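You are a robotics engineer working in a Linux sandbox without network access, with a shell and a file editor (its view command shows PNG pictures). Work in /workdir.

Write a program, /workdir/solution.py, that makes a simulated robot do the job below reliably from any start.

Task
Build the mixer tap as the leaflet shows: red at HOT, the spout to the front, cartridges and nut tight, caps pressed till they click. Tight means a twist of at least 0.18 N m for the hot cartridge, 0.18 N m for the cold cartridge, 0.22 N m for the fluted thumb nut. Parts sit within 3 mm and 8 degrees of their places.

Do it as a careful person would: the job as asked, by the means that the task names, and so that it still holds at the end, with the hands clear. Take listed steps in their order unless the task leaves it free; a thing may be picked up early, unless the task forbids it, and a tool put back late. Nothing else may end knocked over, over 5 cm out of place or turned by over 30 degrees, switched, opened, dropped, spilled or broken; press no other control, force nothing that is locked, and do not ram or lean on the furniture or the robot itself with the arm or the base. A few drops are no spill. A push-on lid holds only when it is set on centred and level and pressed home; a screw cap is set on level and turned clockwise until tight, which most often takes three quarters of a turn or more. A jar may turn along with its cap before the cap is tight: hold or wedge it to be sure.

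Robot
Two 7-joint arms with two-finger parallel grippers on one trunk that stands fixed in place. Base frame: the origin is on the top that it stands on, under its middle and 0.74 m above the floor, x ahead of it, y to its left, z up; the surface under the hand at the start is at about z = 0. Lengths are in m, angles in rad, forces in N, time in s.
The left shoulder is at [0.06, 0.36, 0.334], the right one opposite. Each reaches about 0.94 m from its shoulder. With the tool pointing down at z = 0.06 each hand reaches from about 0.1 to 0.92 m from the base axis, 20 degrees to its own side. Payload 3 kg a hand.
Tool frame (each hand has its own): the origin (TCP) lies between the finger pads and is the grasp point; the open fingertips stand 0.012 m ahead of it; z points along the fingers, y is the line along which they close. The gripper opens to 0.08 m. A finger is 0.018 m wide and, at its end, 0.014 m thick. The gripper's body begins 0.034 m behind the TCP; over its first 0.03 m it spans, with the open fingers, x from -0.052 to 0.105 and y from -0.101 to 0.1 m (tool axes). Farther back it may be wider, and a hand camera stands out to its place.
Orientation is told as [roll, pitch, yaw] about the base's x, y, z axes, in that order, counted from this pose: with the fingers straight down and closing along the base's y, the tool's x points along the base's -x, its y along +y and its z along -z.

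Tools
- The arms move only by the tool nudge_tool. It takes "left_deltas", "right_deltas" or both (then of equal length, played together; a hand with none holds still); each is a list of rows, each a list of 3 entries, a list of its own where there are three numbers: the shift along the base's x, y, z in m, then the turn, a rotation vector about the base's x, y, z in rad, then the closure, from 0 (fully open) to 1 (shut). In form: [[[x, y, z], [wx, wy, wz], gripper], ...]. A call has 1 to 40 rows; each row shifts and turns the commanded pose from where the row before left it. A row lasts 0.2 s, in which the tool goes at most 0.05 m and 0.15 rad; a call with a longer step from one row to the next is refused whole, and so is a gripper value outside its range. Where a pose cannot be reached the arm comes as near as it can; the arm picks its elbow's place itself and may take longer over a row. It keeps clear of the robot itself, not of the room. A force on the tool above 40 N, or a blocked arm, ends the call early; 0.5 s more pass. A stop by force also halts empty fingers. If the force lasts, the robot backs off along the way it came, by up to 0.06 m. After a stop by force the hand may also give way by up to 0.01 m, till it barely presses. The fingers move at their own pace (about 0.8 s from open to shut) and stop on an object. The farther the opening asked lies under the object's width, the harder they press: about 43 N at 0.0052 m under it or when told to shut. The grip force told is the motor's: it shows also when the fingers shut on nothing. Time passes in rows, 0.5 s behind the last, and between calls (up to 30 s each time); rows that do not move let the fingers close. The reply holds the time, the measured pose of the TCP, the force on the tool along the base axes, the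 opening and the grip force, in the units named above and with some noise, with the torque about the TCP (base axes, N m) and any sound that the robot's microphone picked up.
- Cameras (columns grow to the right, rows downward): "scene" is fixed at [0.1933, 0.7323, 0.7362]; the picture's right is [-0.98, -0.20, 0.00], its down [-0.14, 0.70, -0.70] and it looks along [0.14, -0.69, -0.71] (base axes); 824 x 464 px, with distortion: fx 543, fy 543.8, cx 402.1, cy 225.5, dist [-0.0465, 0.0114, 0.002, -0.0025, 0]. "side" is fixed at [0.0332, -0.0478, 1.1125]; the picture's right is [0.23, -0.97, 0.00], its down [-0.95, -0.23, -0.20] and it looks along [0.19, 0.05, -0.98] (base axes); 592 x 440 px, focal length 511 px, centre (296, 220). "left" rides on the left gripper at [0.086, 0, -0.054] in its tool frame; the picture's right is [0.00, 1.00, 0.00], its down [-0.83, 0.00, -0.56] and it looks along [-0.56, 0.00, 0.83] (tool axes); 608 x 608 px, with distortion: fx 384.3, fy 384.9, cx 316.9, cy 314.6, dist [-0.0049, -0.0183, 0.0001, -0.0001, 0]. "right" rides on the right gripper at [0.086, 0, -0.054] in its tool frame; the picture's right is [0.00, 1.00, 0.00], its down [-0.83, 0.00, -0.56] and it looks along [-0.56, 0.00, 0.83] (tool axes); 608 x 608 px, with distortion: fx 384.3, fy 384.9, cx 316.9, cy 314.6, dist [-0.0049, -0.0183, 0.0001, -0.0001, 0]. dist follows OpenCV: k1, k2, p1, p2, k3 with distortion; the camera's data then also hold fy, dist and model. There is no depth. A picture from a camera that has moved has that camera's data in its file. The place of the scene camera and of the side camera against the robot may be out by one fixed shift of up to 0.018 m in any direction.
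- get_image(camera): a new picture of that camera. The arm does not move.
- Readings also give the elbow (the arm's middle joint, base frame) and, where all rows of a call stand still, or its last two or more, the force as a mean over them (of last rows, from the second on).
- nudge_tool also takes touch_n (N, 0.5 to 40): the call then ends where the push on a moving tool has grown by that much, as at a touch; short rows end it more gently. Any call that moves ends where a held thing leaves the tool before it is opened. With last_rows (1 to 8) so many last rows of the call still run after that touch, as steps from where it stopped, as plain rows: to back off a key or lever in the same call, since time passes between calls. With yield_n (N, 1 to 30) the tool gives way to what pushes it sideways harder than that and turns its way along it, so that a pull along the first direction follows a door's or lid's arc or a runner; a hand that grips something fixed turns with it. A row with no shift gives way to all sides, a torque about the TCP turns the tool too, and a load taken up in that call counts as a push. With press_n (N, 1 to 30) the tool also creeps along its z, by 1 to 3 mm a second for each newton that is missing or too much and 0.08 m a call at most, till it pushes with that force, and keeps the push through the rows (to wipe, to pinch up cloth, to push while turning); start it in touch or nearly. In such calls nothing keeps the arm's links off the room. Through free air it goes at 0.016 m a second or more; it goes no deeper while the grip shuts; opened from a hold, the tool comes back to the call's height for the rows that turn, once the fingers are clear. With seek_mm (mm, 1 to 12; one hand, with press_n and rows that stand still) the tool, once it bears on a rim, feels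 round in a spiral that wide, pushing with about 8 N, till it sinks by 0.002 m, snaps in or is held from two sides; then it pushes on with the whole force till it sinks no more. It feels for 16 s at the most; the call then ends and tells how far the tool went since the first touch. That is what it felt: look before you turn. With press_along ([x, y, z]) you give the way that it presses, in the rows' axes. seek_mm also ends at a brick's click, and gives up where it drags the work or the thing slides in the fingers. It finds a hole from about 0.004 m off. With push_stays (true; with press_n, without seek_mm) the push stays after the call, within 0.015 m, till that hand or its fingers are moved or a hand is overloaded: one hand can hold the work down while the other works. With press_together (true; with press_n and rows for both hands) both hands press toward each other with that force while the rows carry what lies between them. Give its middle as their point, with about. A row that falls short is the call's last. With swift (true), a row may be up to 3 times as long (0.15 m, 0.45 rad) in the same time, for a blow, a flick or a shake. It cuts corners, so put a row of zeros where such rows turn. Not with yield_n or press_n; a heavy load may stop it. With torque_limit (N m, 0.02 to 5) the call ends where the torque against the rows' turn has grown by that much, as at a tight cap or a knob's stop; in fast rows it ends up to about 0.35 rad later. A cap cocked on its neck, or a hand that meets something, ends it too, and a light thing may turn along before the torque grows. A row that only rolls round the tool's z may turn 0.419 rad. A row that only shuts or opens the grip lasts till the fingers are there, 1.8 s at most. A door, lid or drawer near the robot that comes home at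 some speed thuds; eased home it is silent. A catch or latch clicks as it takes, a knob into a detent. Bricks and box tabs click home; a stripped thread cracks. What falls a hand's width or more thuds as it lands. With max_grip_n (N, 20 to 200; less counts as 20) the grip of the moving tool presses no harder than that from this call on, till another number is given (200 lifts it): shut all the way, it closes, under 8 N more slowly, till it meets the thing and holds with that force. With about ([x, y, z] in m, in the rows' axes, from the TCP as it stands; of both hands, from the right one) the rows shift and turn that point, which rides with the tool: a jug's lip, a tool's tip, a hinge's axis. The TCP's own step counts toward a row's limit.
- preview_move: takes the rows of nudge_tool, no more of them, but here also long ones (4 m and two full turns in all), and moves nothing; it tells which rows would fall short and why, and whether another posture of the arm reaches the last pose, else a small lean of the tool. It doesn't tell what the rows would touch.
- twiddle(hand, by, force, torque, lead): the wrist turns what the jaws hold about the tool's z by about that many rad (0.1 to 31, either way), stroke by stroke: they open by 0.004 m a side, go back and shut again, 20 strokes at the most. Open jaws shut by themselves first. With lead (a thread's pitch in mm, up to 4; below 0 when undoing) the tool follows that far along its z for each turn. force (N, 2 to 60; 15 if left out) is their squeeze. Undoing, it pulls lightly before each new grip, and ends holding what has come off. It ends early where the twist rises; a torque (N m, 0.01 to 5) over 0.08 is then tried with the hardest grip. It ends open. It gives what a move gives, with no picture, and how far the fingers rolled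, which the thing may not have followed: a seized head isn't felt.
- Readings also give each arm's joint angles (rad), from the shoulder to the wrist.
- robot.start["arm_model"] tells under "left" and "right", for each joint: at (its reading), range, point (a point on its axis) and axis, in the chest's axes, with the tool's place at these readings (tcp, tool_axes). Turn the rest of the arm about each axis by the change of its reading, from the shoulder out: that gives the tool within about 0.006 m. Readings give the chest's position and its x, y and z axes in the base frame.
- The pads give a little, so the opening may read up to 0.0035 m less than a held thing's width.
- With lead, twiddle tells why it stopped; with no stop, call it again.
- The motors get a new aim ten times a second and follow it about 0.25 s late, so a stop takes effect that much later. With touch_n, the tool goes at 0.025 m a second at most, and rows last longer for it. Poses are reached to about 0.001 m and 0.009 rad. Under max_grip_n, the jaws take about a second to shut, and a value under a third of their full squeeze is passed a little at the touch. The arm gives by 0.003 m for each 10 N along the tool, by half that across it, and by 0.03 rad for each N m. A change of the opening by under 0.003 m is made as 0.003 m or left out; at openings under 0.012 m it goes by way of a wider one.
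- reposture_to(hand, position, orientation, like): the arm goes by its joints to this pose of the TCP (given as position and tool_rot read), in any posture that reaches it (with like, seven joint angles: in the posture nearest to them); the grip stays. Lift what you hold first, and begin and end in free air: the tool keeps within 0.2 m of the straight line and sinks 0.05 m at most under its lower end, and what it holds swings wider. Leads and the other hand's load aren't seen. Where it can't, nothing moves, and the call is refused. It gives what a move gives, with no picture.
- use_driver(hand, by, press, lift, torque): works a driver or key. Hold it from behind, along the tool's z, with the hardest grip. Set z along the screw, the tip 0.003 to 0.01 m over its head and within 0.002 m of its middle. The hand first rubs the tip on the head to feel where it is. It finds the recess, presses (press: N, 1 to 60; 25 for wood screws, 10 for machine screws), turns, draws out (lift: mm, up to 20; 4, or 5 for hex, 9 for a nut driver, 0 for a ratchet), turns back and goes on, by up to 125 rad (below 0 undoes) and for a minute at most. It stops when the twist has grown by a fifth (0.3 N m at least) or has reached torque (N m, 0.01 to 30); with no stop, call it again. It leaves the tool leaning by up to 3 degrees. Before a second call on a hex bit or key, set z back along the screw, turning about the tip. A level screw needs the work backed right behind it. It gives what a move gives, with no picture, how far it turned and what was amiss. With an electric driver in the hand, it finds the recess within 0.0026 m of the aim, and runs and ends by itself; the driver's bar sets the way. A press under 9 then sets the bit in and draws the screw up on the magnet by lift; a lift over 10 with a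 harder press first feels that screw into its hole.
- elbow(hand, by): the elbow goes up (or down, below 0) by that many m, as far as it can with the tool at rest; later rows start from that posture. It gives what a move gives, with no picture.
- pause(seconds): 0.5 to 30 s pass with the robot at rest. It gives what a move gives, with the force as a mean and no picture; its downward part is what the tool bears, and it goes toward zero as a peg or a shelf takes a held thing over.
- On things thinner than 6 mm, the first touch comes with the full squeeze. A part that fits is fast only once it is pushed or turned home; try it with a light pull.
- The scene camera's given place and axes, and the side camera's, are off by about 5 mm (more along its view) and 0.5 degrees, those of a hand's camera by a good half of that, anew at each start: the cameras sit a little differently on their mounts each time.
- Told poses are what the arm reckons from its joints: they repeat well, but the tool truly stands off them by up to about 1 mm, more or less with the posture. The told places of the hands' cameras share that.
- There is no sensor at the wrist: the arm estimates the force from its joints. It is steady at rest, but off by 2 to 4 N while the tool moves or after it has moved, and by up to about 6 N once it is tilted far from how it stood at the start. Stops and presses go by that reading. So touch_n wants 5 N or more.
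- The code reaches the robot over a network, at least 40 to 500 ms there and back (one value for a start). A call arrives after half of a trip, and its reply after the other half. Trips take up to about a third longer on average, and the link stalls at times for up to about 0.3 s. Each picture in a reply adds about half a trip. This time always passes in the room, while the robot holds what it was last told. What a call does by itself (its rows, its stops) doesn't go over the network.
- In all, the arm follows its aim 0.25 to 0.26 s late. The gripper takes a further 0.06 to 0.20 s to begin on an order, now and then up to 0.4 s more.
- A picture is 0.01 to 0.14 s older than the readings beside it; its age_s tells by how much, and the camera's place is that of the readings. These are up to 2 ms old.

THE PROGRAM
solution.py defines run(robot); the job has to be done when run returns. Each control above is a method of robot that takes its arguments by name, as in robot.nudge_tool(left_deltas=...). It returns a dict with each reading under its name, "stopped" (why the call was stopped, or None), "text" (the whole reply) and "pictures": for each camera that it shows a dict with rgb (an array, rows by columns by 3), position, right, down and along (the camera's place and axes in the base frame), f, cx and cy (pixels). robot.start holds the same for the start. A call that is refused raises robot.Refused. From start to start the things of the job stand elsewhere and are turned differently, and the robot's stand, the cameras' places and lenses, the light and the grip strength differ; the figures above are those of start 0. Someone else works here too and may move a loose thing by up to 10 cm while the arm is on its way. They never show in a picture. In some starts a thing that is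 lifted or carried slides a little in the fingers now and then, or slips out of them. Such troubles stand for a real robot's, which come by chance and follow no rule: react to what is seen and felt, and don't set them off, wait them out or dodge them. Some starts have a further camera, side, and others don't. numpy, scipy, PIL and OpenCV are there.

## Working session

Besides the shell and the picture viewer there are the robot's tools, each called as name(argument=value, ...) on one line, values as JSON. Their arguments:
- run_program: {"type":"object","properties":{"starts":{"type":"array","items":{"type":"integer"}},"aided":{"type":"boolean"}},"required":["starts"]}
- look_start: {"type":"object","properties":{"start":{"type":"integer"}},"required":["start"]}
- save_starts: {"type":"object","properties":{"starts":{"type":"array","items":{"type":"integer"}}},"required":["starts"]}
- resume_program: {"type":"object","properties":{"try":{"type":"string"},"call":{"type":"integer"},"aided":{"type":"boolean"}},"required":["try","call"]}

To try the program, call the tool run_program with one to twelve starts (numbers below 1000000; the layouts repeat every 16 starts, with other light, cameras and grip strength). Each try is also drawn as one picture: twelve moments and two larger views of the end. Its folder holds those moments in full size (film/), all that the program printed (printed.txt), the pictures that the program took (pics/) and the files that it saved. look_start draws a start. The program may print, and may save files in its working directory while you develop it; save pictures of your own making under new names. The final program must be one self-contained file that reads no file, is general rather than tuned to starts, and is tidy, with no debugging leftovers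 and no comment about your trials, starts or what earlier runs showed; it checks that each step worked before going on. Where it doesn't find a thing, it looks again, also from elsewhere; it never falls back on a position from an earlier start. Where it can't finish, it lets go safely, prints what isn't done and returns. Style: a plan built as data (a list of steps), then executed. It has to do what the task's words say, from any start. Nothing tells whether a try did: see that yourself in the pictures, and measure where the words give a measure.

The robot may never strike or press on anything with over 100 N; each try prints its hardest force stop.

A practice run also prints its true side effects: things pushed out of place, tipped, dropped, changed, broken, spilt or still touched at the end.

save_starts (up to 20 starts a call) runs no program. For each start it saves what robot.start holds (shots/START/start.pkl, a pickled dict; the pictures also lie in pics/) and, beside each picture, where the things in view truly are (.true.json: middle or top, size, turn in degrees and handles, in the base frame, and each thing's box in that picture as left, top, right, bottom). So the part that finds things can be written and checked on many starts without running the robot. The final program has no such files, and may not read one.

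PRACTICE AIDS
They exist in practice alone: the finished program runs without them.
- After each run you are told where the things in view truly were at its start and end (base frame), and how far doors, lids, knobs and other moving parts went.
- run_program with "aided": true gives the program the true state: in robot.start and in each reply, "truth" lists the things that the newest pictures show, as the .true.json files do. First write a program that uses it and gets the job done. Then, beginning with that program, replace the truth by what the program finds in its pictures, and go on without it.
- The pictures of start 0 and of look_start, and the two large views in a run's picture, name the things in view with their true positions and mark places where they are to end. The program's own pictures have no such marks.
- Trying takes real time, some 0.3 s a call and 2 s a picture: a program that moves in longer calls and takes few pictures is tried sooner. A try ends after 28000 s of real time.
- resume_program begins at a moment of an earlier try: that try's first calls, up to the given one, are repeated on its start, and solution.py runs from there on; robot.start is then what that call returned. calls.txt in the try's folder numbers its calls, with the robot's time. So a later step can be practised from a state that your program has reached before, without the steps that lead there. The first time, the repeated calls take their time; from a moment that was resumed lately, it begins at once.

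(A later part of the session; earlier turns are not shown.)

```bash
cd /workdir; cat src/37_fallen* src/40_room* src/45_sift*
```

```text
# ---------------------------------------------------------------- parts that lie anyhow

@dataclass(eq=False)
class Fallen:
    """A part that does not stand on the table as it should."""
    kind: Kind
    foot: np.ndarray
    axes: np.ndarray
    score: float = 0.0

    @property
    def middle(self):
        return self.foot + self.axes @ self.kind.middle

    @property
    def tilt(self):
        return np.arccos(np.clip(self.axes[2, 2], -1, 1))

    def settled(self):
        """The same as an ordinary part, if it does stand on the table."""
        stands = self.tilt < 0.01 and self.foot[2] < 3 * MM
        return Part(self.kind, point(self.foot, 0), bearing(self.axes[:, 0])) if stands else self

    def moved(self, shift, rotation):
        return replace(self, foot=shift + rotation @ self.foot, axes=rotation @ self.axes)

    def on_edge(self):
        """A flat round part as it stands when it is let go nearly on its edge; None for any other."""
        kind = self.kind
        if kind.limbs or kind.height > kind.radius or abs(self.tilt - np.pi / 2) > 0.19:
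            return None
        axes = turn(UP, bearing(self.axes[:, 2])) @ turn([0, 1, 0], np.pi / 2)
        return Fallen(kind, point(self.middle, kind.drum[0] * MM) - axes @ kind.middle, axes)

    def posts(self):
        kind = self.kind
        posts = [post(at, radius, at[2] + radius) for at, radius in zip(self.foot + kind.balls()[0] @ self.axes.T, kind.balls()[1])]
        for radius, low, high in np.multiply((kind.drum, *kind.brass), MM):
            ends = self.foot + np.outer([low, high], self.axes[:, 2])
            flat = radius * np.sin(self.tilt)
            inward = min(flat, (high - low) / 2) * self.axes[:, 2]
            posts.append(post(ends[0] + inward, radius, ends[:, 2].max() + flat, ends[1] - inward))
        return posts


def drum_outline(drum, feet, axes, origin):
    """For many poses of a drum, points round its outline as seen from the origin, and the outward way at each.

    A radius below 0 stands for a hole.
    """
    radius, low, high = np.multiply(drum, MM, dtype=np.float32)
    axis = axes[:, None, :, 2]
    middle = feet[:, None] + axis * (low + high) / 2
    sight = unit(middle - origin)
    side = unit(np.cross(axis, sight) + 1e-6)
    up, deep = np.cross(sight, side), np.cross(axis, side)
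    facing = dot(axis, sight)
    cosine, sine = heading(np.r_[(np.arange(12) + 0.5) * np.pi / 6, 0, 0, np.pi, np.pi]).T[:, :, None].astype(np.float32)
    ends = np.r_[np.sign(sine[:12, 0]), -0.5, 0.5, -0.5, 0.5][:, None].astype(np.float32) * np.sign(dot(axis, up))
    points = middle + radius * (cosine * side + sine * np.sign(facing) * deep) + ends * axis * (high - low) / 2
    return points, unit((abs(facing) + 0.01) * cosine * side + sine * up)


def limb_outline(kind, feet, axes, origin):
    """The same for the limbs of a part."""
    core, along = kind.limb_points(0, 0)
    radius = norm(kind.limb_points(1, 0)[0] - core, axis=1)[::2, None].astype(np.float32)
    core, along = (v[::2].astype(np.float32) @ axes.swapaxes(1, 2) for v in (core, along))
    aside = unit(np.cross(along, core + feet[:, None] - origin))
    return feet[:, None] + np.hstack([core + radius * aside, core - radius * aside]), np.hstack([aside, -aside])


def outlines(kind, feet, axes, origin):
    """The outlines of the pieces of a part, each with its tint."""
    origin = origin.astype(np.float32)
    drums = [kind.drum] + [(-kind.hole, *kind.drum[1:])] * bool(kind.hole)
    found = [(kind.tint, *drum_outline(drum, feet, axes, origin)) for drum in drums]
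    found += [(golden, *drum_outline(drum, feet, axes, origin)) for drum in kind.brass[::2]]
    return found + ([(kind.tint, *limb_outline(kind, feet, axes, origin))] if kind.limbs else [])


def colour_fit(views, kind, feet, axes, blur):
    """For many poses of a part, how well its colours stand out along its outline, from -1 to 1."""
    total, weight = 0, 0
    for view in views:
        for tint, points, outward in outlines(kind, feet, axes, view.origin):
            on, off = (view.project(points + side * blur * outward) for side in (-1, 1))
            seen = sample(view.unhidden, (on + off) / 2)
            total += np.sum(seen * contrast(kind, *(sample(view.tinted(tint), pixels) for pixels in (on, off))), 1)
            weight += np.sum(0.6 * seen + 0.4, 1)
    return total / weight


def rim_fit(views, kind, feet, axes):
    """For many poses of a part, how sharply the edges show that it turns to the camera, from 0 to 1."""
    rims = [(*rim, 1) for rim in kind.rims] + [(*rim, -1) for rim in kind.under or [(r, kind.height - h) for r, h in kind.rims]]
    ring = circle(20)
    radii, heights, ends = np.repeat(rims, len(ring), 0).T[..., None]
    ring, back = np.tile(ring, (len(rims), 1)), axes.swapaxes(1, 2)
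    on_rims, radial = feet[:, None] + MM * (radii * ring + heights * UP) @ back, ring @ back
    total, weight = 0, 0
    for view in views:
        toward = unit(view.origin - on_rims)
        shown = (ends * dot(toward, back[:, None, 2]) > 0.15) | ((radii > 0.92 * kind.drum[0]) & (dot(toward, radial) > 0))
        edges = [(on_rims, np.cross(back[:, None, 2], radial), shown[..., 0])]
        edges += [(points, np.cross(outward, toward[:, :1]), 1) for _, points, outward in outlines(kind, feet, axes, view.origin)]
        for points, ways, shown in edges:
            across, along, seen = edge_slopes(view, points, ways)
            sharp = np.clip(across - along, 0, None)
            total += np.sum(shown * seen * sharp / (sharp + 0.03), 1)
            weight += np.sum(shown * (0.6 * seen + 0.4), 1)
    return total / (weight + 10)


def fittest(middles, axes, scores, count, crowd, shift, spin):
    """The numbers of the best poses that differ by so much, with no more than a crowd of them at one place."""
    order, best = np.argsort(-scores), []
    while len(best) < count and len(order):
        best.append(order[0])
        apart = norm(middles[order] - middles[order[0]], axis=1)
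        turned = np.sum(axes[order] * axes[order[0]], (1, 2)) < 1 + 2 * np.cos(spin)
        crowded = np.sum(norm(middles[best] - middles[order[0]], axis=1) < 0.02) >= crowd
        order = order[apart > 0.02 if crowded else (apart > shift) | turned]
    return best


def evolve(score, middles, axes, rounds, places, random):
    """Poses ever nearer to those that score best at some places: in each round the best breed others round them."""
    for parents, children, shift, spin in rounds:
        scores = np.concatenate([score(middles[i:i + 2000], axes[i:i + 2000]) for i in range(0, len(middles), 2000)])
        best = fittest(middles, axes, scores, parents, parents / places, 2 * shift, 2 * spin)
        sizes = np.sqrt(np.arange(children) / children)[:, None]
        middles = np.vstack(middles[best, None] + shift * sizes * random.normal(size=(len(best), children, 3)))
        spins = Rotation.from_rotvec(np.vstack(spin * sizes * random.normal(size=(len(best), children, 3))))
        axes = spins.as_matrix() @ np.repeat(axes[best], children, 0)
        middles, axes = middles.astype(np.float32), axes.astype(np.float32)
    return middles, axes, scores[best]


# ---------------------------------------------------------------- keeping clear

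def finger_boxes(opening):
    """Boxes (x, x, y, y, z, z in the tool frame) that enclose the two fingers."""
    sections = ((9, 14, -10, 12), (11, 24, -20, -10), (12, 34, -34, -20))
    return [(-half * MM, half * MM, *sorted((side * opening / 2, side * (opening / 2 + thick * MM))),
             back * MM, front * MM) for side in (1, -1) for half, thick, back, front in sections]


HAND_BOXES = MM * np.array([
    (-21, 21, -101, 101, -50, -34), (-30, 30, -101, 101, -100, -48), (-52, -20, -30, 30, -110, -55),
    (70, 106, -25, 25, -95, -38), (20, 80, -12, 12, -110, -60), (-46, 46, -46, 46, -165, -100)])


def box_surface(box, spacing):
    lines = [np.linspace(low, high, int(np.ceil((high - low) / spacing)) + 1) for low, high in np.reshape(box, (3, 2))]
    points = grid(*lines)
    return points[np.any((points == points[0]) | (points == points[-1]), 1)]


@lru_cache(None)
def hand_surface(opening, spacing):
    """Points on the outside of the hand, in the tool frame."""
    boxes = [(box, 0.7 * spacing) for box in finger_boxes(opening)] + [(HAND_BOXES[0], spacing)]
    boxes += [(box, 1.6 * spacing) for box in HAND_BOXES[1:]]
    return np.vstack([box_surface(*box) for box in boxes])


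def hand_at(pose, opening):
    return hand_surface(round(opening, 3), 6 * MM) @ pose.axes.T + pose.at


def post(xy, radius, top, end=None):
    """An upright solid on the table, round or drawn out to a second point, as one row of numbers."""
    return [*xy[:2], *(xy if end is None else end)[:2], radius, top]


def offsets_from_posts(points, posts):
    """How far points (..., n, 3) lie beside and above each of some solids (m, 6)."""
    posts = np.reshape(posts, (-1, 6))
    way = posts[:, 2:4] - posts[:, :2]
    dx, dy = points[..., :1] - posts[:, 0], points[..., 1:2] - posts[:, 1]
    share = np.clip((dx * way[:, 0] + dy * way[:, 1]) / (np.sum(way ** 2, 1) + 1e-12), 0, 1)
    return np.hypot(dx - share * way[:, 0], dy - share * way[:, 1]) - posts[:, 4], points[..., 2:] - posts[:, 5]


def gap_to_posts(points, posts):
    """The least distance between points and solids; below 0 where they overlap."""
    aside, above = offsets_from_posts(points, posts)
    return np.where((aside > 0) & (above > 0), np.hypot(aside, above), np.maximum(aside, above)).min((-1, -2), initial=1)


def trunk_posts(shoulders):
    """The parts of the robot that stand fixed on the table: the pole, its mount and the arms' feet."""
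    posts = [post((-0.01, 0), 0.035, 2.0), post((-0.04, 0), 0.05, 0.1, (0.002, 0))]
    for x, y, _ in shoulders:
        posts += [post((x, y), 0.075, 0.3), post((x, y), 0.09, 0.125), post((x, y), 0.1, 0.07, (x - 0.1, y))]
    return posts


@dataclass
class Room:
    """What is known of the table and of everything on it."""
    sides: tuple
    leaflet: np.ndarray
    shoulders: list = field(default_factory=list)
    board: Board = None
    parts: list = field(default_factory=list)
    racks: list = field(default_factory=list)
    fitted: dict = field(default_factory=dict)
    mirages: list = field(default_factory=list)
    doubtful: list = field(default_factory=list)
    lost_near: np.ndarray = None
    fell_near: np.ndarray = None

    def settle_round(self, board):
        self.board = board
        self.sides = (min(board.xy[1] - 0.7, -0.5), max(board.xy[1] + 0.7, 0.5))
        self.leaflet = board.xy + [[0.13, -0.6], [0.13, 0.6]]

    def posts(self, without=()):
        things = self.parts + self.racks + list(self.fitted.values())
        return [solid for thing in things + [self.board] * bool(self.board) if thing not in without for solid in thing.posts()]

    def discounted(self, views, kind, share):
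        """Views in which to look for a part of this kind: known things count by that share, its like not at all."""
        things = self.parts + list(self.fitted.values())
        labels = [post(ends[0], LABEL_HALF[0] + MM, LABEL_AT[2], ends[1]) for ends in
                  (self.board.place(np.multiply(LABEL_AT, [1, side, 1]) + [[0, -0.018, 0], [0, 0.018, 0]]) for side in (1, -1))]
        chrome = [solid for solid in self.board.posts() if solid[5] > LABEL_AT[2]]
        known = labels + chrome + [solid for thing in things + self.mirages for solid in thing.posts()]
        like = [solid for thing in things if thing.kind is kind for solid in thing.posts()]
        return [view.veiled(known, share).veiled(like, 0) for view in views]

    def gap_to_furniture(self, points):
        """The least distance of points from the walls and from the leaflet on its stand."""
        x, y, z = np.moveaxis(points, -1, 0)
        walls = np.minimum(np.minimum(y - self.sides[0], self.sides[1] - y), 0.83 - x)
        length = norm(self.leaflet[1] - self.leaflet[0])
        way, (dx, dy) = (self.leaflet[1] - self.leaflet[0]) / length, np.moveaxis(points[..., :2] - self.leaflet[0], -1, 0)
        along, before = dx * way[0] + dy * way[1], dy * way[0] - dx * way[1]
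        face = (before - 0.004) * np.sin(LEAFLET_SLOPE) + z * np.cos(LEAFLET_SLOPE)
        beside = np.maximum(-along, along - length) - 0.01
        return np.minimum(walls, np.maximum(np.maximum(face, beside), z - LEAFLET_TOP)).min(-1)

    def gap(self, points, without=()):
        posts = np.reshape(self.posts(without), (-1, 6))
        low, high = (f(points.reshape(-1, 3), 0) for f in (np.min, np.max))
        beside = np.maximum(np.minimum(posts[:, :2], posts[:, 2:4]) - high[:2], low[:2] - np.maximum(posts[:, :2], posts[:, 2:4]))
        near = (beside.max(1) - posts[:, 4] < 0.04) & (posts[:, 5] > low[2] - 0.04)
        return np.minimum(np.minimum(gap_to_posts(points, posts[near]), self.gap_to_furniture(points)), 0.04)

    def heights_over(self, points, margin):
        """For sets of points (k, n, 3), how far each set is above the table and the things within a margin of it."""
        posts = np.array(self.posts())
        near = offsets_from_posts(points.mean(1), posts)[0] < 0.18
        offsets = (offsets_from_posts(some, posts[which]) for some, which in zip(points, near))
        return np.minimum([above[aside < margin].min(initial=1) for aside, above in offsets], points[..., 2].min(1))

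    def open_table(self, area):
        """Where in an area the bare table lies, off the board, the leaflet and the robot."""
        points = area.points(0.0)[..., None, :]
        on_board = abs((points[..., 0, :] - point(self.board.xy, 0)) @ turn(UP, self.board.yaw))[..., :2] < BOARD_HALF
        return (~on_board.all(-1) & (self.gap_to_furniture(points) > 0) & (points[..., 0, 0] > -0.03)
                & (gap_to_posts(points, trunk_posts(self.shoulders)) > -0.01))

    def take_stock(self, views, area, wanted):
        """Adds the wanted parts that the views show in an area, and finds the racks there anew."""
        coarse = Area(area.xy.mean((0, 1)), np.ptp(area.xy, (0, 1)) / 2, 3 * MM)
        covered = face_map(views, coarse, KINDS['flange'], 0.0)[1].astype(np.float32)
        racks = find_racks(views, coarse, self.open_table(coarse))
        if len(racks) < 2:
            racks += [old for old in self.racks if coarse.value_at(covered, old.xy) < 0.5
                      and all(norm(old.xy - new.xy) > 0.12 for new in racks)]
        self.racks = racks
        allowed, found = self.open_table(area), []
        for kind in (kind for kind in wanted if len(self.of_kind(kind)) < wanted[kind]):
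            found += candidates(views, area, kind, 0.0, allowed)
            if kind.racked:
                found += [part for part in candidates(views, area, kind, kind.racked * MM, allowed)
                          if any(rack.holds(part.foot) for rack in racks)]
        for part in sorted(found, key=self.likelihood, reverse=True):
            taken = any(norm((part.foot - other.foot)[:2]) < (part.kind.radius + other.kind.radius - 5) * MM
                        for other in self.parts + [seen for seen in self.mirages if seen.kind is part.kind])
            if self.likelihood(part) > 0.72 and not taken and len(self.of_kind(part.kind)) < wanted[part.kind]:
                part.yaw += sum(rack.yaw for rack in racks if rack.holds(part.foot))
                self.parts.append(part)

    def likelihood(self, part):
        """A find's score, weighed by where it lies and by how much of the part was checked."""
        on_rack = gap_to_posts(part.foot[None] * [1, 1, 0], [s for rack in self.racks for s in rack.posts()]) < 0
        if part.foot[2] > 0:
            return part.score + 0.15
        return 0.0 if on_rack else part.score + 0.12 * bool(part.kind.limbs) - 0.1 * bool(part.kind.racked)

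    def of_kind(self, kind):
        return [part for part in self.parts if part.kind is kind]


# ---------------------------------------------------------------- finding a part that fell

class Ground:
    """How high the known things stand round a place: what a part that fell there may lie on."""

    def __init__(self, room, near, reach):
        self.area = area = Area(near[:2], reach, 1.5 * MM)
        self.heights = np.zeros(area.xy.shape[:2], np.float32)
        for *ends, radius, top in sorted(room.posts(), key=lambda solid: solid[5]):
            cells = np.rint((np.reshape(ends, (2, 2)) - area.xy[0, 0]) / area.step).astype(int)[:, ::-1].tolist()
            cv2.line(self.heights, *cells, float(top), int(2 * (radius - 2.5 * MM) / area.step))
        points = area.points(0.0)[..., None, :]
        self.open = (room.gap_to_furniture(points) > 0) & (gap_to_posts(points, trunk_posts(room.shoulders)) > 0)

    def clearance(self, kind, feet, axes):
        """For many poses of a part, how far it is above what is under it."""
        core, hull = (kind.hull(share).astype(np.float32) @ axes.swapaxes(1, 2) + feet[:, None] for share in (0.75, 1))
        return np.minimum((core[..., 2] - self.area.value_at(self.heights, core[..., :2])).min(1), hull[..., 2].min(1))

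    def tinted_places(self, views, kind):
        """The places round which all views that show them have much of a part's colour; the more, the less known."""
        size, shares = int(2 * kind.drum[0] * MM / self.area.step), []
        for view in views:
            pixels = view.project(self.area.points(self.heights + min(kind.drum[0], kind.height / 2) * MM))
            values, seen = sample(view.tinted(kind.tint), pixels), sample(view.unhidden, pixels)
            if seen.any():
                standing_out = contrast(kind, values, np.median(values[seen > 0])) > 0.7
                shares.append(np.where(seen > 0, cv2.blur(standing_out * seen, (size, size)), 2))
        least = np.min(shares + [np.full(self.heights.shape, 2)], 0)
        return self.area.xy[self.open & (least > 0.1) & (least < 2)]

    def strew(self, kind, places, random):
        """Middles and axes of a part as it might have come to rest at each place."""
        count = len(places)
        tilts = random.choice([0, np.pi / 2, np.pi, np.nan], count, p=[0.15, 0.25, 0.05, 0.55])
        tilts = np.where(np.isnan(tilts), random.triangular(0, 0.4, np.pi, count), tilts) * random.choice([-1, 1], count)
        spins = random.normal(0, 0.2 if kind.limbs == 1 else np.pi, count)  # a long limb lies nearly level
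        axes = Rotation.from_euler('zxz', np.c_[spins, tilts, random.uniform(-np.pi, np.pi, count)]).as_matrix()
        middles, axes = np.c_[places, np.zeros(count)].astype(np.float32), axes.astype(np.float32)
        middles[:, 2] -= self.clearance(kind, middles - apply(axes, kind.middle), axes)
        return middles, axes


def pose_score(views, kind, ground, blur, edges):
    """A function that tells how well poses of a part, by their middles and axes, fit the views and the ground."""
    blur *= np.clip(min(kind.drum[0], kind.height) / 4, 1.8, 5) * MM

    def score(middles, axes):
        feet, axes = (middles - apply(axes, kind.middle)).astype(np.float32), axes.astype(np.float32)
        clear = ground.clearance(kind, feet, axes) / MM
        sunk, upright = -clear - (12 if kind.brass else 2), axes[:, 2, 2]
        unlikely = 0.03 * np.clip(np.maximum(sunk, clear - 8), 0, 30) + 0.04 * (upright < -0.6)
        unlikely += 0.15 * (kind.height < 0.5 * kind.radius) * (abs(upright) < 0.4)
        return 0.5 * colour_fit(views, kind, feet, axes, blur) + (edges and rim_fit(views, kind, feet, axes)) - unlikely
    return score


def locate(views, kind, ground):
    """The likeliest poses of a part that lies anyhow on the ground, the best first."""
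    random = np.random.default_rng(len(views))
    places = ground.tinted_places(views, kind)
    if not len(places):
        return []
    strewn = [ground.strew(kind, random.choice(places, 5000), random) for _ in range(min(16, len(places) // 100 + 2))]
    middles, axes = (np.vstack(some) for some in zip(*strewn))
    middles, axes, _ = evolve(pose_score(views, kind, ground, 1, False), middles, axes,
                              [(200, 50, 3 * MM, 0.25), (90, 60, 2 * MM, 0.15)], 6, random)
    middles, axes, scores = evolve(pose_score(views, kind, ground, 0.7, True), middles, axes,
                                   [(40, 60, 1.5 * MM, 0.12), (20, 60, MM, 0.08), (4, 1, MM, 0)], 4, random)
    return [Fallen(kind, middle - some @ kind.middle, some, score) for middle, some, score in zip(middles, axes, scores)]


def level_fit(score, kind, middle, axes, bare):
    """A part that lies level with about this middle and these axes, where it scores best."""
    if bare:
        middle = point(middle, -((kind.hull() - kind.middle) @ axes[2]).min())
    best, value = search(lambda offsets: score(middle + offsets[:, :3], turn(UP, offsets[:, 3]) @ axes),
                         [3 * MM, 3 * MM, 4 * MM * (not bare), 0.05 * bool(kind.limbs)], [MM, MM, MM, 0.05])
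    axes = turn(UP, best[3]) @ axes
    return Fallen(kind, middle + best[:3] - axes @ kind.middle, axes, value)


def inspect(views, guess, ground):
    """The pose of a part, fitted to close views, from a guess that may have it the wrong way round."""
    kind, random = guess.kind, np.random.default_rng(len(views))
    middles, axes = ground.strew(kind, guess.middle[:2] + random.normal(0, 4 * MM, (8000, 2)), random)
    flipped = guess.axes @ Rotation.from_euler('zx', grid(np.arange(8) * np.pi / 4, [0, np.pi])).as_matrix()
    middles, axes = np.vstack([middles, np.tile(guess.middle, (16, 1))]), np.vstack([axes, flipped])
    middles, axes, _ = evolve(pose_score(views, kind, ground, 1, False), middles, axes, [(100, 50, 2 * MM, 0.15)], 1, random)
    rounds = [(50, 60, MM, 0.1), (24, 80, 0.7 * MM, 0.06), (10, 100, 0.4 * MM, 0.04), (4, 100, 0.2 * MM, 0.02), (1, 1, MM, 0)]
    score = pose_score(views, kind, ground, 0.6, True)
    (middle,), (axes,), (best,) = evolve(score, middles, axes, rounds, 1, random)
    if axes[2, 2] < 0 and not kind.under:
        axes = axes @ turn([1, 0, 0], np.pi)
    if abs(axes[2, 2]) > 0.85:
        bare = not ground.area.value_at(ground.heights, (middle + kind.hull(1.3) @ axes.T)[:, :2]).any()
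        flips = (0, np.pi) if kind.under and kind.limbs != 1 and not kind.brass else (0,)
        fits = [level_fit(score, kind, middle, turn(UP, bearing(axes[:, 0])) @ turn([1, 0, 0], flip), bare) for flip in flips]
        level = max(fits, key=lambda part: part.score)
        if level.score > best - (0.2 if bare else 0.04):  # on the bare table it has nothing to lean on
            return level
    return Fallen(kind, middle - axes @ kind.middle, axes)
```

```bash
cd /workdir; cat src/50_arm*
```

```text
# ---------------------------------------------------------------- the arms

class Link:
    """The robot, with its latest readings and the sounds it has heard."""

    def __init__(self, robot):
        self.robot = robot
        self.readings = robot.start
        self.sounds = []

    def call(self, name, **arguments):
        try:
            reply = getattr(self.robot, name)(**arguments)
        except self.robot.Refused as refusal:
            raise Trouble(f'{name} was refused: {refusal}') from refusal
        if 'left_position' in reply:
            self.readings = reply
            self.sounds += [line for line in reply['text'].splitlines() if line.startswith('heard')]
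        return reply


class Arm:
    """One arm: where it is told to be, what it holds, and its moves."""

    def __init__(self, link, room, side):
        start = link.robot.start
        self.link, self.room, self.side = link, room, side
        self.chain = Chain(start['arm_model'][side], np.array(start['chest position']), start['chest axes'])
        self.other = None
        self.mount = np.zeros(6)
        self.board = None
        self.hold = None
        self.way = None
        self.rests = {}
        self.opening = FULL_OPENING
        self.take_measured_pose()

    def read(self, name):
        return np.array(self.link.readings[f'{self.side}_{name}'])

    def measured_axes(self):
        return Rotation.from_euler('xyz', self.read('tool_rot')).as_matrix() @ FINGERS_DOWN

    def take_measured_pose(self):
        _, lean, yaw = self.read('tool_rot')
        self.pose = Pose(self.read('position'), yaw, lean)
        self.axes = self.measured_axes()

    def foot_height(self):
        return self.hold.foot_at(self.read('position'), self.measured_axes())[2]

    def bearing_to(self, xy):
        return bearing(xy[:2] - self.chain.shoulder[:2])

    # -- what is clear

    def gap_to_robot(self, hand, links, other_joints):
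        """The least distance from the fixed parts of the robot, its shoulders and its other arm."""
        trunk = trunk_posts(self.room.shoulders)
        tcp, axes, _, _ = self.other.chain.forward(other_joints)
        others = np.vstack([self.other.chain.links(other_joints),
                            tcp + np.array([[0, 0.05, -0.05], [0, -0.05, -0.05]]) @ axes.T])
        return np.min([
            gap_to_posts(hand, trunk),
            gap_to_posts(links[..., 6:, :], trunk[:2]) - LINK_RADIUS,
            norm(hand[..., None, :] - links[..., None, :5, :], axis=-1).min((-1, -2)) - LINK_RADIUS,
            norm(hand[..., None, :] - others, axis=-1).min((-1, -2)) - LINK_RADIUS - 0.025,
            norm(links[..., None, :] - others, axis=-1).min((-1, -2)) - 2 * LINK_RADIUS - 0.025], 0)

    def gap_of_wrist(self, joints):
        """For each posture, how far the wrist keeps above the table and from the things on it."""
        wrist = self.chain.links(joints)[..., -6:-1, :]
        return np.minimum(gap_to_posts(wrist, self.room.posts()), wrist[..., 2].min(-1)) - LINK_RADIUS

    def gaps(self, joints, other_joints=None):
        """For each posture, how far the arm and its load keep from the room and from the robot."""
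        tcp, axes, _, _ = self.chain.forward(joints)
        surface = np.vstack([hand_surface(0.06, 0.022)] + ([self.hold.surface] if self.hold else []))
        hand = surface @ axes.swapaxes(-1, -2) + tcp[..., None, :]
        links = self.chain.links(joints)
        room = np.min([self.room.gap(hand), hand[..., 2].min(-1), self.gap_of_wrist(joints),
                       self.room.gap_to_furniture(links[..., 3:, :]) - LINK_RADIUS], 0)
        return room, self.gap_to_robot(hand, links, self.other.read('joint angles') if other_joints is None else other_joints)

    def posture(self, pose):
        """The easiest posture with the elbow up that reaches a pose, and its strain; (None, inf) without one."""
        joints = self.chain.inverse(pose)
        if len(joints):
            links = self.chain.links(joints)
            free = (links[:, 7, 2] > 0.38) & (abs(joints[:, 2]) < 0.8) & (abs(joints[:, 4]) < 1.5)
            free &= self.room.gap_to_furniture(links[:, 3:]) > LINK_RADIUS + 0.01
            strain = np.where(free, self.chain.strain(joints), np.inf)
            if strain.min() < 6:
                return joints[strain.argmin()], strain.min()
        return None, np.inf

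    # -- straight moves

    def row(self, shift=(0, 0, 0), spin=(0, 0, 0)):
        return [[float(v) for v in shift], [float(v) for v in spin], float(1 - self.opening / FULL_OPENING)]

    def rows(self, start, axes, goal, step):
        shift, spin = difference(start, axes, goal)
        count = int(max(1, np.ceil(norm(shift) / step), np.ceil(norm(spin) / 0.14)))
        return [self.row(shift / count, spin / count)] * count

    def nudge(self, rows, **options):
        return self.move('nudge_tool', **{f'{self.side}_deltas': rows}, **options)

    def move(self, name, **arguments):
        """Makes one call that moves this arm, and notes where a stop has left it."""
        reply = self.link.call(name, **arguments)
        if 'now the measured one' in reply['text']:
            self.take_measured_pose()
        if self.hold and (self.read('grip_force') < 8 or self.read('width') < self.hold.narrowest()):
            self.take_measured_pose()
            name, self.hold, self.room.fell_near = self.hold.kind.name, None, self.pose.at
            raise Dropped(f'the {name} slipped out of the {self.side} hand')
        return reply

    def can_glide(self, *poses):
        starts = [(self.pose.at, self.axes)] + [(pose.at, pose.axes) for pose in poses]
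        rows = [self.row(*difference(*start, goal)) for start, goal in zip(starts, poses)]
        return 'fall short' not in self.link.call('preview_move', **{f'{self.side}_deltas': rows})['text']

    def glide(self, goal, step=0.04, **options):
        """Goes to a pose in a straight line. False where a touch or a limit ended the move early."""
        start = self.pose
        way = goal.at - start.at
        rows = self.rows(start.at, self.axes, goal, max(step, norm(way) / 39))
        reply = self.nudge(rows, **options)
        if "on the row's line" in reply['text']:
            share = (self.read('position') - start.at) @ way / (way @ way)
            self.pose = Pose(start.at + share * way, start.yaw + share * wrap(goal.yaw - start.yaw),
                             start.lean + share * (goal.lean - start.lean))
        elif reply['stopped'] or 'out of reach' in reply['text']:
            self.take_measured_pose()
            return False
        else:
            self.pose = goal
        self.axes = self.pose.axes
        return self.pose is goal

    def feel(self, goal, force=6, step=3 * MM):
        """Goes gently to a pose until it meets that force. True where it got there."""
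        return self.glide(goal, step, touch_n=force)

    def set_opening(self, opening, grip=200):
        if opening != self.opening:
            self.opening = opening
            self.nudge([self.row()], max_grip_n=grip)

    def leave(self):
        """Goes up into free air, by the way that it came down if it is still on it."""
        way, self.way = self.way, None
        if way:
            self.glide(self.pose.level(max(self.pose.at[2], min(way.gate.at[2], way.pose.at[2] + LOOK_HEIGHT))), 0.02)
            self.glide(replace(way.gate, yaw=self.pose.yaw, lean=self.pose.lean))
        elif self.pose.at[2] < TRAVEL_HEIGHT - 2 * MM:
            self.glide(self.pose.level(TRAVEL_HEIGHT), 0.02)

    # -- carrying

    def low_ways(self, goal):
        """Chains of poses to over a goal, each only as high as the hand and its load need; the lowest first."""
        here, line, spin = self.pose, (goal.at - self.pose.at)[:2], wrap(goal.yaw - self.pose.yaw)
        surface = np.vstack([hand_surface(round(float(self.read('width')), 2), 0.013), self.hold.surface])
        ways = []
        for bow, spin in product((0, -0.06, 0.06, -0.13, 0.13), (spin, spin - 2 * np.pi * np.sign(spin))):
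            shares = np.linspace(0, 1, int(np.clip(max((norm(line) + abs(bow)) / 0.015, abs(spin) / 0.12), 6, 36)))
            xy = here.at[:2] + np.outer(shares, line) + np.outer(np.sin(np.pi * shares ** 1.5), bow * heading(bearing(line) + np.pi / 2))
            yaws, leans = here.yaw + shares * spin, here.lean + shares * (goal.lean - here.lean)
            points = surface @ attitude(yaws, leans).swapaxes(1, 2) + np.c_[xy, 0 * shares][:, None]
            needed = maximum_filter(CARRY_GAP - self.room.heights_over(points, CARRY_GAP), 3)
            covered = np.r_[0, np.cumsum(norm(np.diff(xy, axis=0), axis=1))] + 0.05 * abs(spin) * shares
            z = np.max(needed - 2 * abs(covered - covered[:, None]), 1)
            z[0], z[-1] = max(z[0], here.at[2]), max(z[-1], goal.at[2])
            ways.append((z.mean() * covered[-1], [Pose(*entry) for entry in zip(np.c_[xy, z], yaws, leans)]))
        return [poses for _, poses in sorted(ways, key=lambda way: way[0])]

    def can_follow(self, poses):
        """Whether the arm can follow a chain of poses with ease, clear of the robot and the furniture."""
        postures, strains = zip(*(self.posture(poses[i]) for i in np.linspace(0, len(poses) - 1, 9).astype(int)))
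        if max(strains) > min(6, max(2, strains[0] + 0.7, strains[-1] + 0.7)):
            return False
        postures = np.array(postures)
        if abs(np.diff(postures, axis=0)).max() > 1.3:
            return False
        between = np.linspace(postures[:-1], postures[1:], 4, axis=1).reshape(-1, 7)
        hands = np.array([hand_surface(0.06, 0.022) @ pose.axes.T + pose.at for pose in poses])
        return all(gap.min() > min(0.015, gap[0] - MM, gap[-1] - MM)
                   for gap in (self.gaps(between)[1], self.room.gap_to_furniture(hands)))

    def carry(self, *goals):
        """Carries the load slowly and low to a pose, from which the arm reaches the further ones. False without a move."""
        for poses in islice(filter(self.can_follow, self.low_ways(goals[0])), 3):
            if self.can_glide(*poses, *goals):
                starts = [(self.pose.at, self.axes)] + [(pose.at, pose.axes) for pose in poses]
                rows = [row for start, pose in zip(starts, poses + [goals[0]]) for row in self.rows(*start, pose, 0.02)]
                self.way = None
                for first in range(0, len(rows), 40):
                    reply = self.nudge(rows[first:first + 40])
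                    if reply['stopped'] or 'out of reach' in reply['text']:
                        self.take_measured_pose()
                        if 'left the tool' in reply['text']:  # it only gave in the grip, and is still held
                            return self.carry(*goals)
                        raise Trouble(f'the {self.side} arm was stopped on its way')
                self.pose, self.axes = goals[0], goals[0].axes
                return True
        return False

    # -- moves through free air

    def routes(self, goal):
        """Lists of poses that end at the goal, the more direct ones first."""
        here = self.pose
        middle = Pose((here.at + goal.at) / 2, here.yaw + wrap(goal.yaw - here.yaw) / 2, (here.lean + goal.lean) / 2)
        yield [goal]
        for rise in (0.03, 0.1):
            yield [middle.moved(rise * UP), goal]
        outward = self.bearing_to(middle.at)
        ahead = Pose(point(self.chain.shoulder[:2] + 0.42 * heading(outward), 0.32), outward)
        high_here, high_goal = (pose.level(max(pose.at[2], 0.32)) for pose in (here, goal))
        yield from ([ahead, goal], [high_here, high_goal, goal], [high_here, ahead, goal], [ahead, high_goal, goal],
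                    [high_here, ahead, high_goal, goal], [self.rest_pose(), goal])

    def checked(self, route):
        """The postures along a route if it is clear all the way, else None."""
        postures = [self.read('joint angles')] + [self.posture(pose)[0] for pose in route]
        if any(joints is None for joints in postures):
            return None
        for start, end in zip(postures, postures[1:]):
            for gap, wanted in zip(self.gaps(np.linspace(start, end, 25)), (0.015, 0.025)):
                if gap.min() < min(wanted, gap[0] - MM, gap[-1] - MM):
                    return None
        return postures[1:]

    def travel(self, goal):
        """Goes through free air to a pose, by the first route that is clear and that the arm accepts."""
        for attempt in range(4):
            for route in list(self.routes(goal))[attempt:]:
                postures = self.checked(route)
                if postures and all(self.swing(*leg) for leg in zip(route, postures)):
                    return
                if postures:
                    break
        raise Trouble(f'the {self.side} arm finds no clear way')

    def swing(self, pose, joints):
        """Goes to a pose by the joints, or in a straight line where the arm refuses that. False without a move."""
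        try:
            reply = self.move('reposture_to', hand=self.side, position=pose.at.tolist(), like=joints.tolist(),
                              orientation=[0.0, float(pose.lean), float(wrap(pose.yaw))])
        except Dropped:
            raise
        except Trouble:
            near = abs(joints - self.read('joint angles')).max() < 1.2
            return near and self.can_glide(pose) and self.glide(pose)
        if reply['stopped']:
            raise Trouble(f'the {self.side} arm was stopped on its way')
        self.pose, self.axes = pose, pose.axes
        return True

    def rest_pose(self):
        """High up, and turned away from the other arm as far as there is room."""
        shoulder = self.chain.shoulder
        room = min(abs(side - shoulder[1]) for side in self.room.sides if side * shoulder[1] > 0)
        yaw = np.sign(shoulder[1]) * np.arcsin(np.clip((room - 0.2) / 0.38, 0, 0.7))
        return Pose(shoulder + point(0.38 * heading(yaw), 0.32), yaw)

    def resting_joints(self):
        pose = self.rest_pose()
        if pose.yaw not in self.rests:
            self.rests[pose.yaw] = self.posture(pose)[0]
        return self.rests[pose.yaw]

    def rest(self):
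        if norm(self.pose.at - self.rest_pose().at) > 0.02:
            self.travel(self.rest_pose())

    # -- looking

    def look(self):
        picture = self.link.call('get_image', camera=self.side)['pictures'][self.side]
        return View(picture, self.mount, float(self.read('width')))

    def viewpoint(self, target, distance, turns, leans):
        """The easiest of these attitudes from which the camera can be aimed at a point, or None."""
        best, least = None, np.inf
        for rank, (yaw, lean) in enumerate(grid(self.bearing_to(target) + np.array(turns), leans)):
            if 0.15 * rank < least:
                pose = Pose(target - attitude(yaw, lean) @ (CAMERA_AT + distance * CAMERA_ALONG), yaw, lean)
                joints, strain = self.posture(pose)
                if strain + 0.15 * rank < least and min(self.gaps(joints)) > 0.025:
                    best, least = pose, strain + 0.15 * rank
        return best

    def look_at(self, target, distance, yaw=0.0, leans=STRAIGHT_DOWN):
        """A list with one view of a point, or an empty one where the camera cannot be brought there."""
        self.other.rest()
        pose = self.viewpoint(target, distance, yaw + np.array([0, -0.3, 0.3, -0.7, 0.7]), leans)
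        if pose is None:
            return []
        try:
            self.travel(pose)
        except Trouble:
            return []
        return [self.look()]
```

```bash
cd /workdir; cat src/60_grasp*
```

```text
# ---------------------------------------------------------------- choosing how to take and to set down

@dataclass(frozen=True)
class Hold:
    """How a part sits between the jaws."""
    kind: Kind
    foot: np.ndarray    # in the tool frame
    lean: float         # the lean of the tool at which the part is upright, or as nearly so as it can be set down
    twist: float        # the part's yaw less the tool's
    across: float       # its size between the jaws
    surface: np.ndarray  # points on it, in the tool frame
    loose: bool = False  # only good for putting it aside
    fallen: Fallen = None  # a part that is not held upright, in the tool frame

    def pose(self, foot, yaw):
        """The pose of the tool that has the part upright at this place with this yaw."""
        return Pose(foot - attitude(yaw - self.twist, self.lean) @ self.foot, yaw - self.twist, self.lean)

    def foot_at(self, tcp, axes):
        return tcp + axes @ self.foot

    def openings(self):
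        return [min(0.078, self.across + 2 * clear * MM) for clear in (10, 4)]

    def narrowest(self):
        return 0.6 * min(self.across, (self.kind.squashed or self.kind.width) * MM)

    def fits(self, width):
        """Whether the jaws are as far apart as they should be in this hold."""
        if self.loose:
            return self.narrowest() < width < self.across + 4 * MM
        kind = self.kind
        return (kind.squashed or kind.width) - 3 < width / MM < kind.width + (4.5 if kind.flats else 3)


def upright_holds(part, loose):
    """The ways to take an upright part, each as a cost, a pose and a hold; those with the fingers straight down first."""
    kind = part.kind
    by_spokes, between_spokes = kind.limbs > 1 and loose, kind.limbs > 1 and not loose
    count = 4 if kind.limbs and not loose else kind.flats or (12 if kind.limbs == 1 else 24)
    across = 62 * MM if by_spokes else 2 * kind.radius * MM
    for lean in LEANS:
        sine, cosine = np.sin(lean), np.cos(lean)
        tips = max(kind.tips, 1.8 - part.foot[2] / MM)
        if kind.height < 6 and tips > kind.tips and 0 < lean < 0.6:
            continue  # the fingertips' edges would slant up over so thin a ring
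        if between_spokes and lean:
            if lean < 0.5:
                continue  # the fingertips would wedge on a spoke; leaned farther, their corners fit between two
            tips = 5.5
        foot = -MM * np.array([max(0, 12 * sine - 9 * cosine), 0, tips + 12 * cosine + 9 * sine]) @ attitude(0, lean)
        for twist in (np.arange(count) + 0.5 * (kind.limbs and not by_spokes)) * 2 * np.pi / count:
            hold = Hold(kind, foot, lean, twist, across, kind.footprint(twist) @ attitude(0, lean) + foot, by_spokes)
            yield 2.5 * lean, hold.pose(part.foot, part.yaw), hold


def contact_points(part, jaws):
    """The points at which jaws that close along this line meet a part, and its size between them."""
    kind = part.kind
    points = np.vstack([MM * (radius * circle(48) + z * UP) for radius, low, high in (kind.drum, *kind.brass)
                        for z in np.linspace(low, high, 8)]) @ part.axes.T + part.foot
    along = points @ jaws
    touching = (along > along.max() - 0.5 * MM) | (along < along.min() + 0.5 * MM)
    return points[touching], 62 * MM if kind.limbs > 1 else np.ptp(along)


def set_down(part, pose, across, righting):
    """The hold in which a fallen part, taken at this pose, comes nearest to upright on the table; and the tilt it keeps."""
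    held = part.moved(-pose.at @ pose.axes, pose.axes.T)
    surface, axes = held.foot + part.kind.hull() @ held.axes.T, held.axes
    hand = hand_surface(0.06, 0.022)
    best = None
    for lean in [pose.lean] + righting * list(np.arange(STEEP_LEANS[0], STEEP_LEANS[-1] + 0.01, 0.05)):
        turned = attitude(0, lean)
        lowest = (surface @ turned[2]).min()
        tilt = np.arccos(np.clip(turned[2] @ axes[:, 2], -1, 1))
        if best is None or (tilt < best[1] - 0.04 and (hand @ turned[2]).min() > lowest - 2 * MM):
            foot = point(turned @ held.middle, lowest) @ turned
            best = Hold(part.kind, foot, lean, bearing(turned @ axes[:, 0]), across, surface, True, held), tilt
    return best


def fallen_grasp(part, room, yaw, lean):
    """The best place for the jaws on a fallen part at one attitude: its cost, the pose and the size between the jaws."""
    axes = attitude(yaw, lean)
    contacts, across = contact_points(part, axes[:, 1])
    hand = hand_surface(round(min(0.078, across + 0.008), 3), 0.012) @ axes.T
    places = part.middle + grid(span(0.024, 1.5 * MM), [0], span(0.024, 1.5 * MM)) @ axes.T
    x, _, z = np.moveaxis((contacts - places[:, None]) @ axes, -1, 0)
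    covered = np.mean((abs(x) < 8 * MM) & (abs(z - MM) < 10 * MM), 1)
    costs = 2 * (1 - covered / covered.max()) + 20 * norm(places - part.middle - 3 * MM * part.axes[:, 2], axis=1)
    possible = (covered > 0.25 * covered.max()) & (places[:, 2] + hand[:, 2].min() > 1.2 * MM)
    order = np.flatnonzero(possible)[np.argsort(costs[possible])]
    for some in np.split(order, range(12, len(order), 12)) if len(order) else ():
        gaps = room.gap(hand + places[some, None])
        if gaps.max() > MM:
            costs = costs[some] + np.where(gaps > MM, np.clip(1 - gaps / (4 * MM), 0, 1), np.inf)
            return costs.min(), Pose(places[some[costs.argmin()]], yaw, lean), across
    return None


def fallen_holds(part, room):
    """The ways to take a fallen part, the best first: across its axis, so that leaning the hand stands it up; or anyhow."""
    steps = np.arange(24)
    across_axis = steps % (4 if part.tilt < 0.2 else 12) == 0
    yaws = bearing(part.axes[:, 2]) + steps * np.pi / 12
    for righting, attitudes in ((True, grid(yaws[across_axis], STEEP_LEANS)), (False, grid(yaws[~across_axis], LEANS))):
        found = []
        for cost, pose, across in filter(None, (fallen_grasp(part, room, *some) for some in attitudes)):
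            hold, tilt = set_down(part, pose, across, righting)
            cost += 8 * max(0, tilt - 0.05) + 5 * (tilt > 1.73) if righting else 10 + 50 * across
            found.append((cost + 0.5 * abs(pose.lean) + 0.3 * abs(hold.lean), pose, hold))
        yield from sorted(found, key=lambda entry: entry[0])


def passed_round(part):
    """What the open jaws need not be checked against, since they pass round it."""
    return [] if part.kind.limbs or isinstance(part, Fallen) else [part]


@dataclass(frozen=True)
class Approach:
    """A way down to a pose: the arm, the pose, the place in free air from which it comes, and the jaws' opening."""
    arm: Arm
    pose: Pose
    gate: Pose
    opening: float
    joints: np.ndarray
    cost: float


def approach(arm, pose, openings, without=(), above=0.0):
    """The way straight down to a pose from at least that far above it, or None where there is none."""
    if hand_at(pose, openings[0])[:, 2].min() < 0.8 * MM:
        return None
    for penalty, opening in enumerate(openings):
        gap = arm.room.gap(hand_at(pose, opening), without)
        if gap > 3 * MM:
            break
    joints, strain = arm.posture(pose) if gap > 0.8 * MM else (None, 0)
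    if joints is None:
        return None
    resting = arm.other.resting_joints()
    robot_gap = arm.gaps(joints, resting)[1]
    if robot_gap < -0.01 or arm.gap_of_wrist(joints) < 0:
        return None
    for out, behind in ((0, arm), (0.04, arm), (0.04, arm.other), (0.08, arm), (0.08, arm.other)):
        gate = pose.level(max(TRAVEL_HEIGHT, pose.at[2] + above)).moved(point(out * heading(behind.bearing_to(pose.at)), 0))
        high, high_strain = arm.posture(gate)
        if high is not None and abs(high - joints).max() < 1 and min(arm.gaps(high, resting)) > 0.018:
            tight = np.clip(1 - gap / 0.006, 0, 1) + 3 * np.clip(1 - robot_gap / 0.03, 0, 2)
            return Approach(arm, pose, gate, opening, joints, (strain + high_strain) / 2 + tight + 0.3 * penalty + 10 * out)
    return None


@dataclass(frozen=True)
class Goal:
    """Where a part is to go. Heights are those of its foot."""
    spot: Callable      # its place on the table or the board, as a given arm finds it
    entry: float        # the top of what it has to pass over
    caught: float       # the highest at which it may be let go
    home: float
    yaws: np.ndarray
    push: float = 0     # the force that it needs to stay

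    def foot(self, arm, z):
        return point(self.spot(arm), z)


def cheapest(approaches, extra):
    """The approach with the least cost, with an extra cost added to each; or None."""
    return min(filter(None, approaches), key=lambda way: way.cost + extra(way), default=None)


def delivery(arm, hold, goal, refused):
    """The best way to bring a held part to its goal, as low as the hand can go; or None."""
    for z in np.linspace(goal.home, goal.caught - 0.7 * MM, 4):
        poses = [hold.pose(goal.foot(arm, z), yaw) for yaw in goal.yaws]
        best = cheapest((approach(arm, pose, hold.openings()[1:], above=goal.entry + 0.025 - z)
                         for pose in poses if not like_any(arm, pose, refused)),
                        lambda way: 0.1 * abs(way.joints[6] - arm.read('joint angles')[6]))
        if best:
            return replace(best, cost=best.cost + 0.3 * (z - goal.home) / (goal.caught - goal.home))
    return None


def like_any(arm, pose, refused):
    return any(old.arm is arm and norm(old.pose.at - pose.at) < 0.02 and abs(old.pose.lean - pose.lean) < 0.1
               and abs(wrap(old.pose.yaw - pose.yaw)) < 0.4 for old in refused)


def choose_grasp(arms, part, goal, refused):
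    """The best approach and hold by which a part can be taken and, if there is a goal, brought to it."""
    @lru_cache(None)
    def delivery_cost(arm, lean, twist):
        found = delivery(arm, replace(hold, twist=twist), goal, refused)
        return found.cost if found else np.inf

    best, least = (None, None), np.inf
    period = part.kind.limbs and 2 * np.pi / part.kind.limbs
    holds = fallen_holds(part, arms[0].room) if isinstance(part, Fallen) else upright_holds(part, loose=goal is None)
    for own_cost, pose, hold in takewhile(lambda entry: entry[0] < least, holds):
        for switching, arm in enumerate(arms):
            cost = own_cost + 0.4 * switching
            if cost < least and not like_any(arm, pose, refused):
                found = approach(arm, pose, hold.openings(), passed_round(part))
                if found and cost + found.cost < least:
                    twist = round(wrap(hold.twist, period), 3) if period else 0
                    cost += found.cost + (delivery_cost(arm, hold.lean, twist) if goal else 0)
                    if cost < least:
                        best, least = (found, hold), cost
    return best
```

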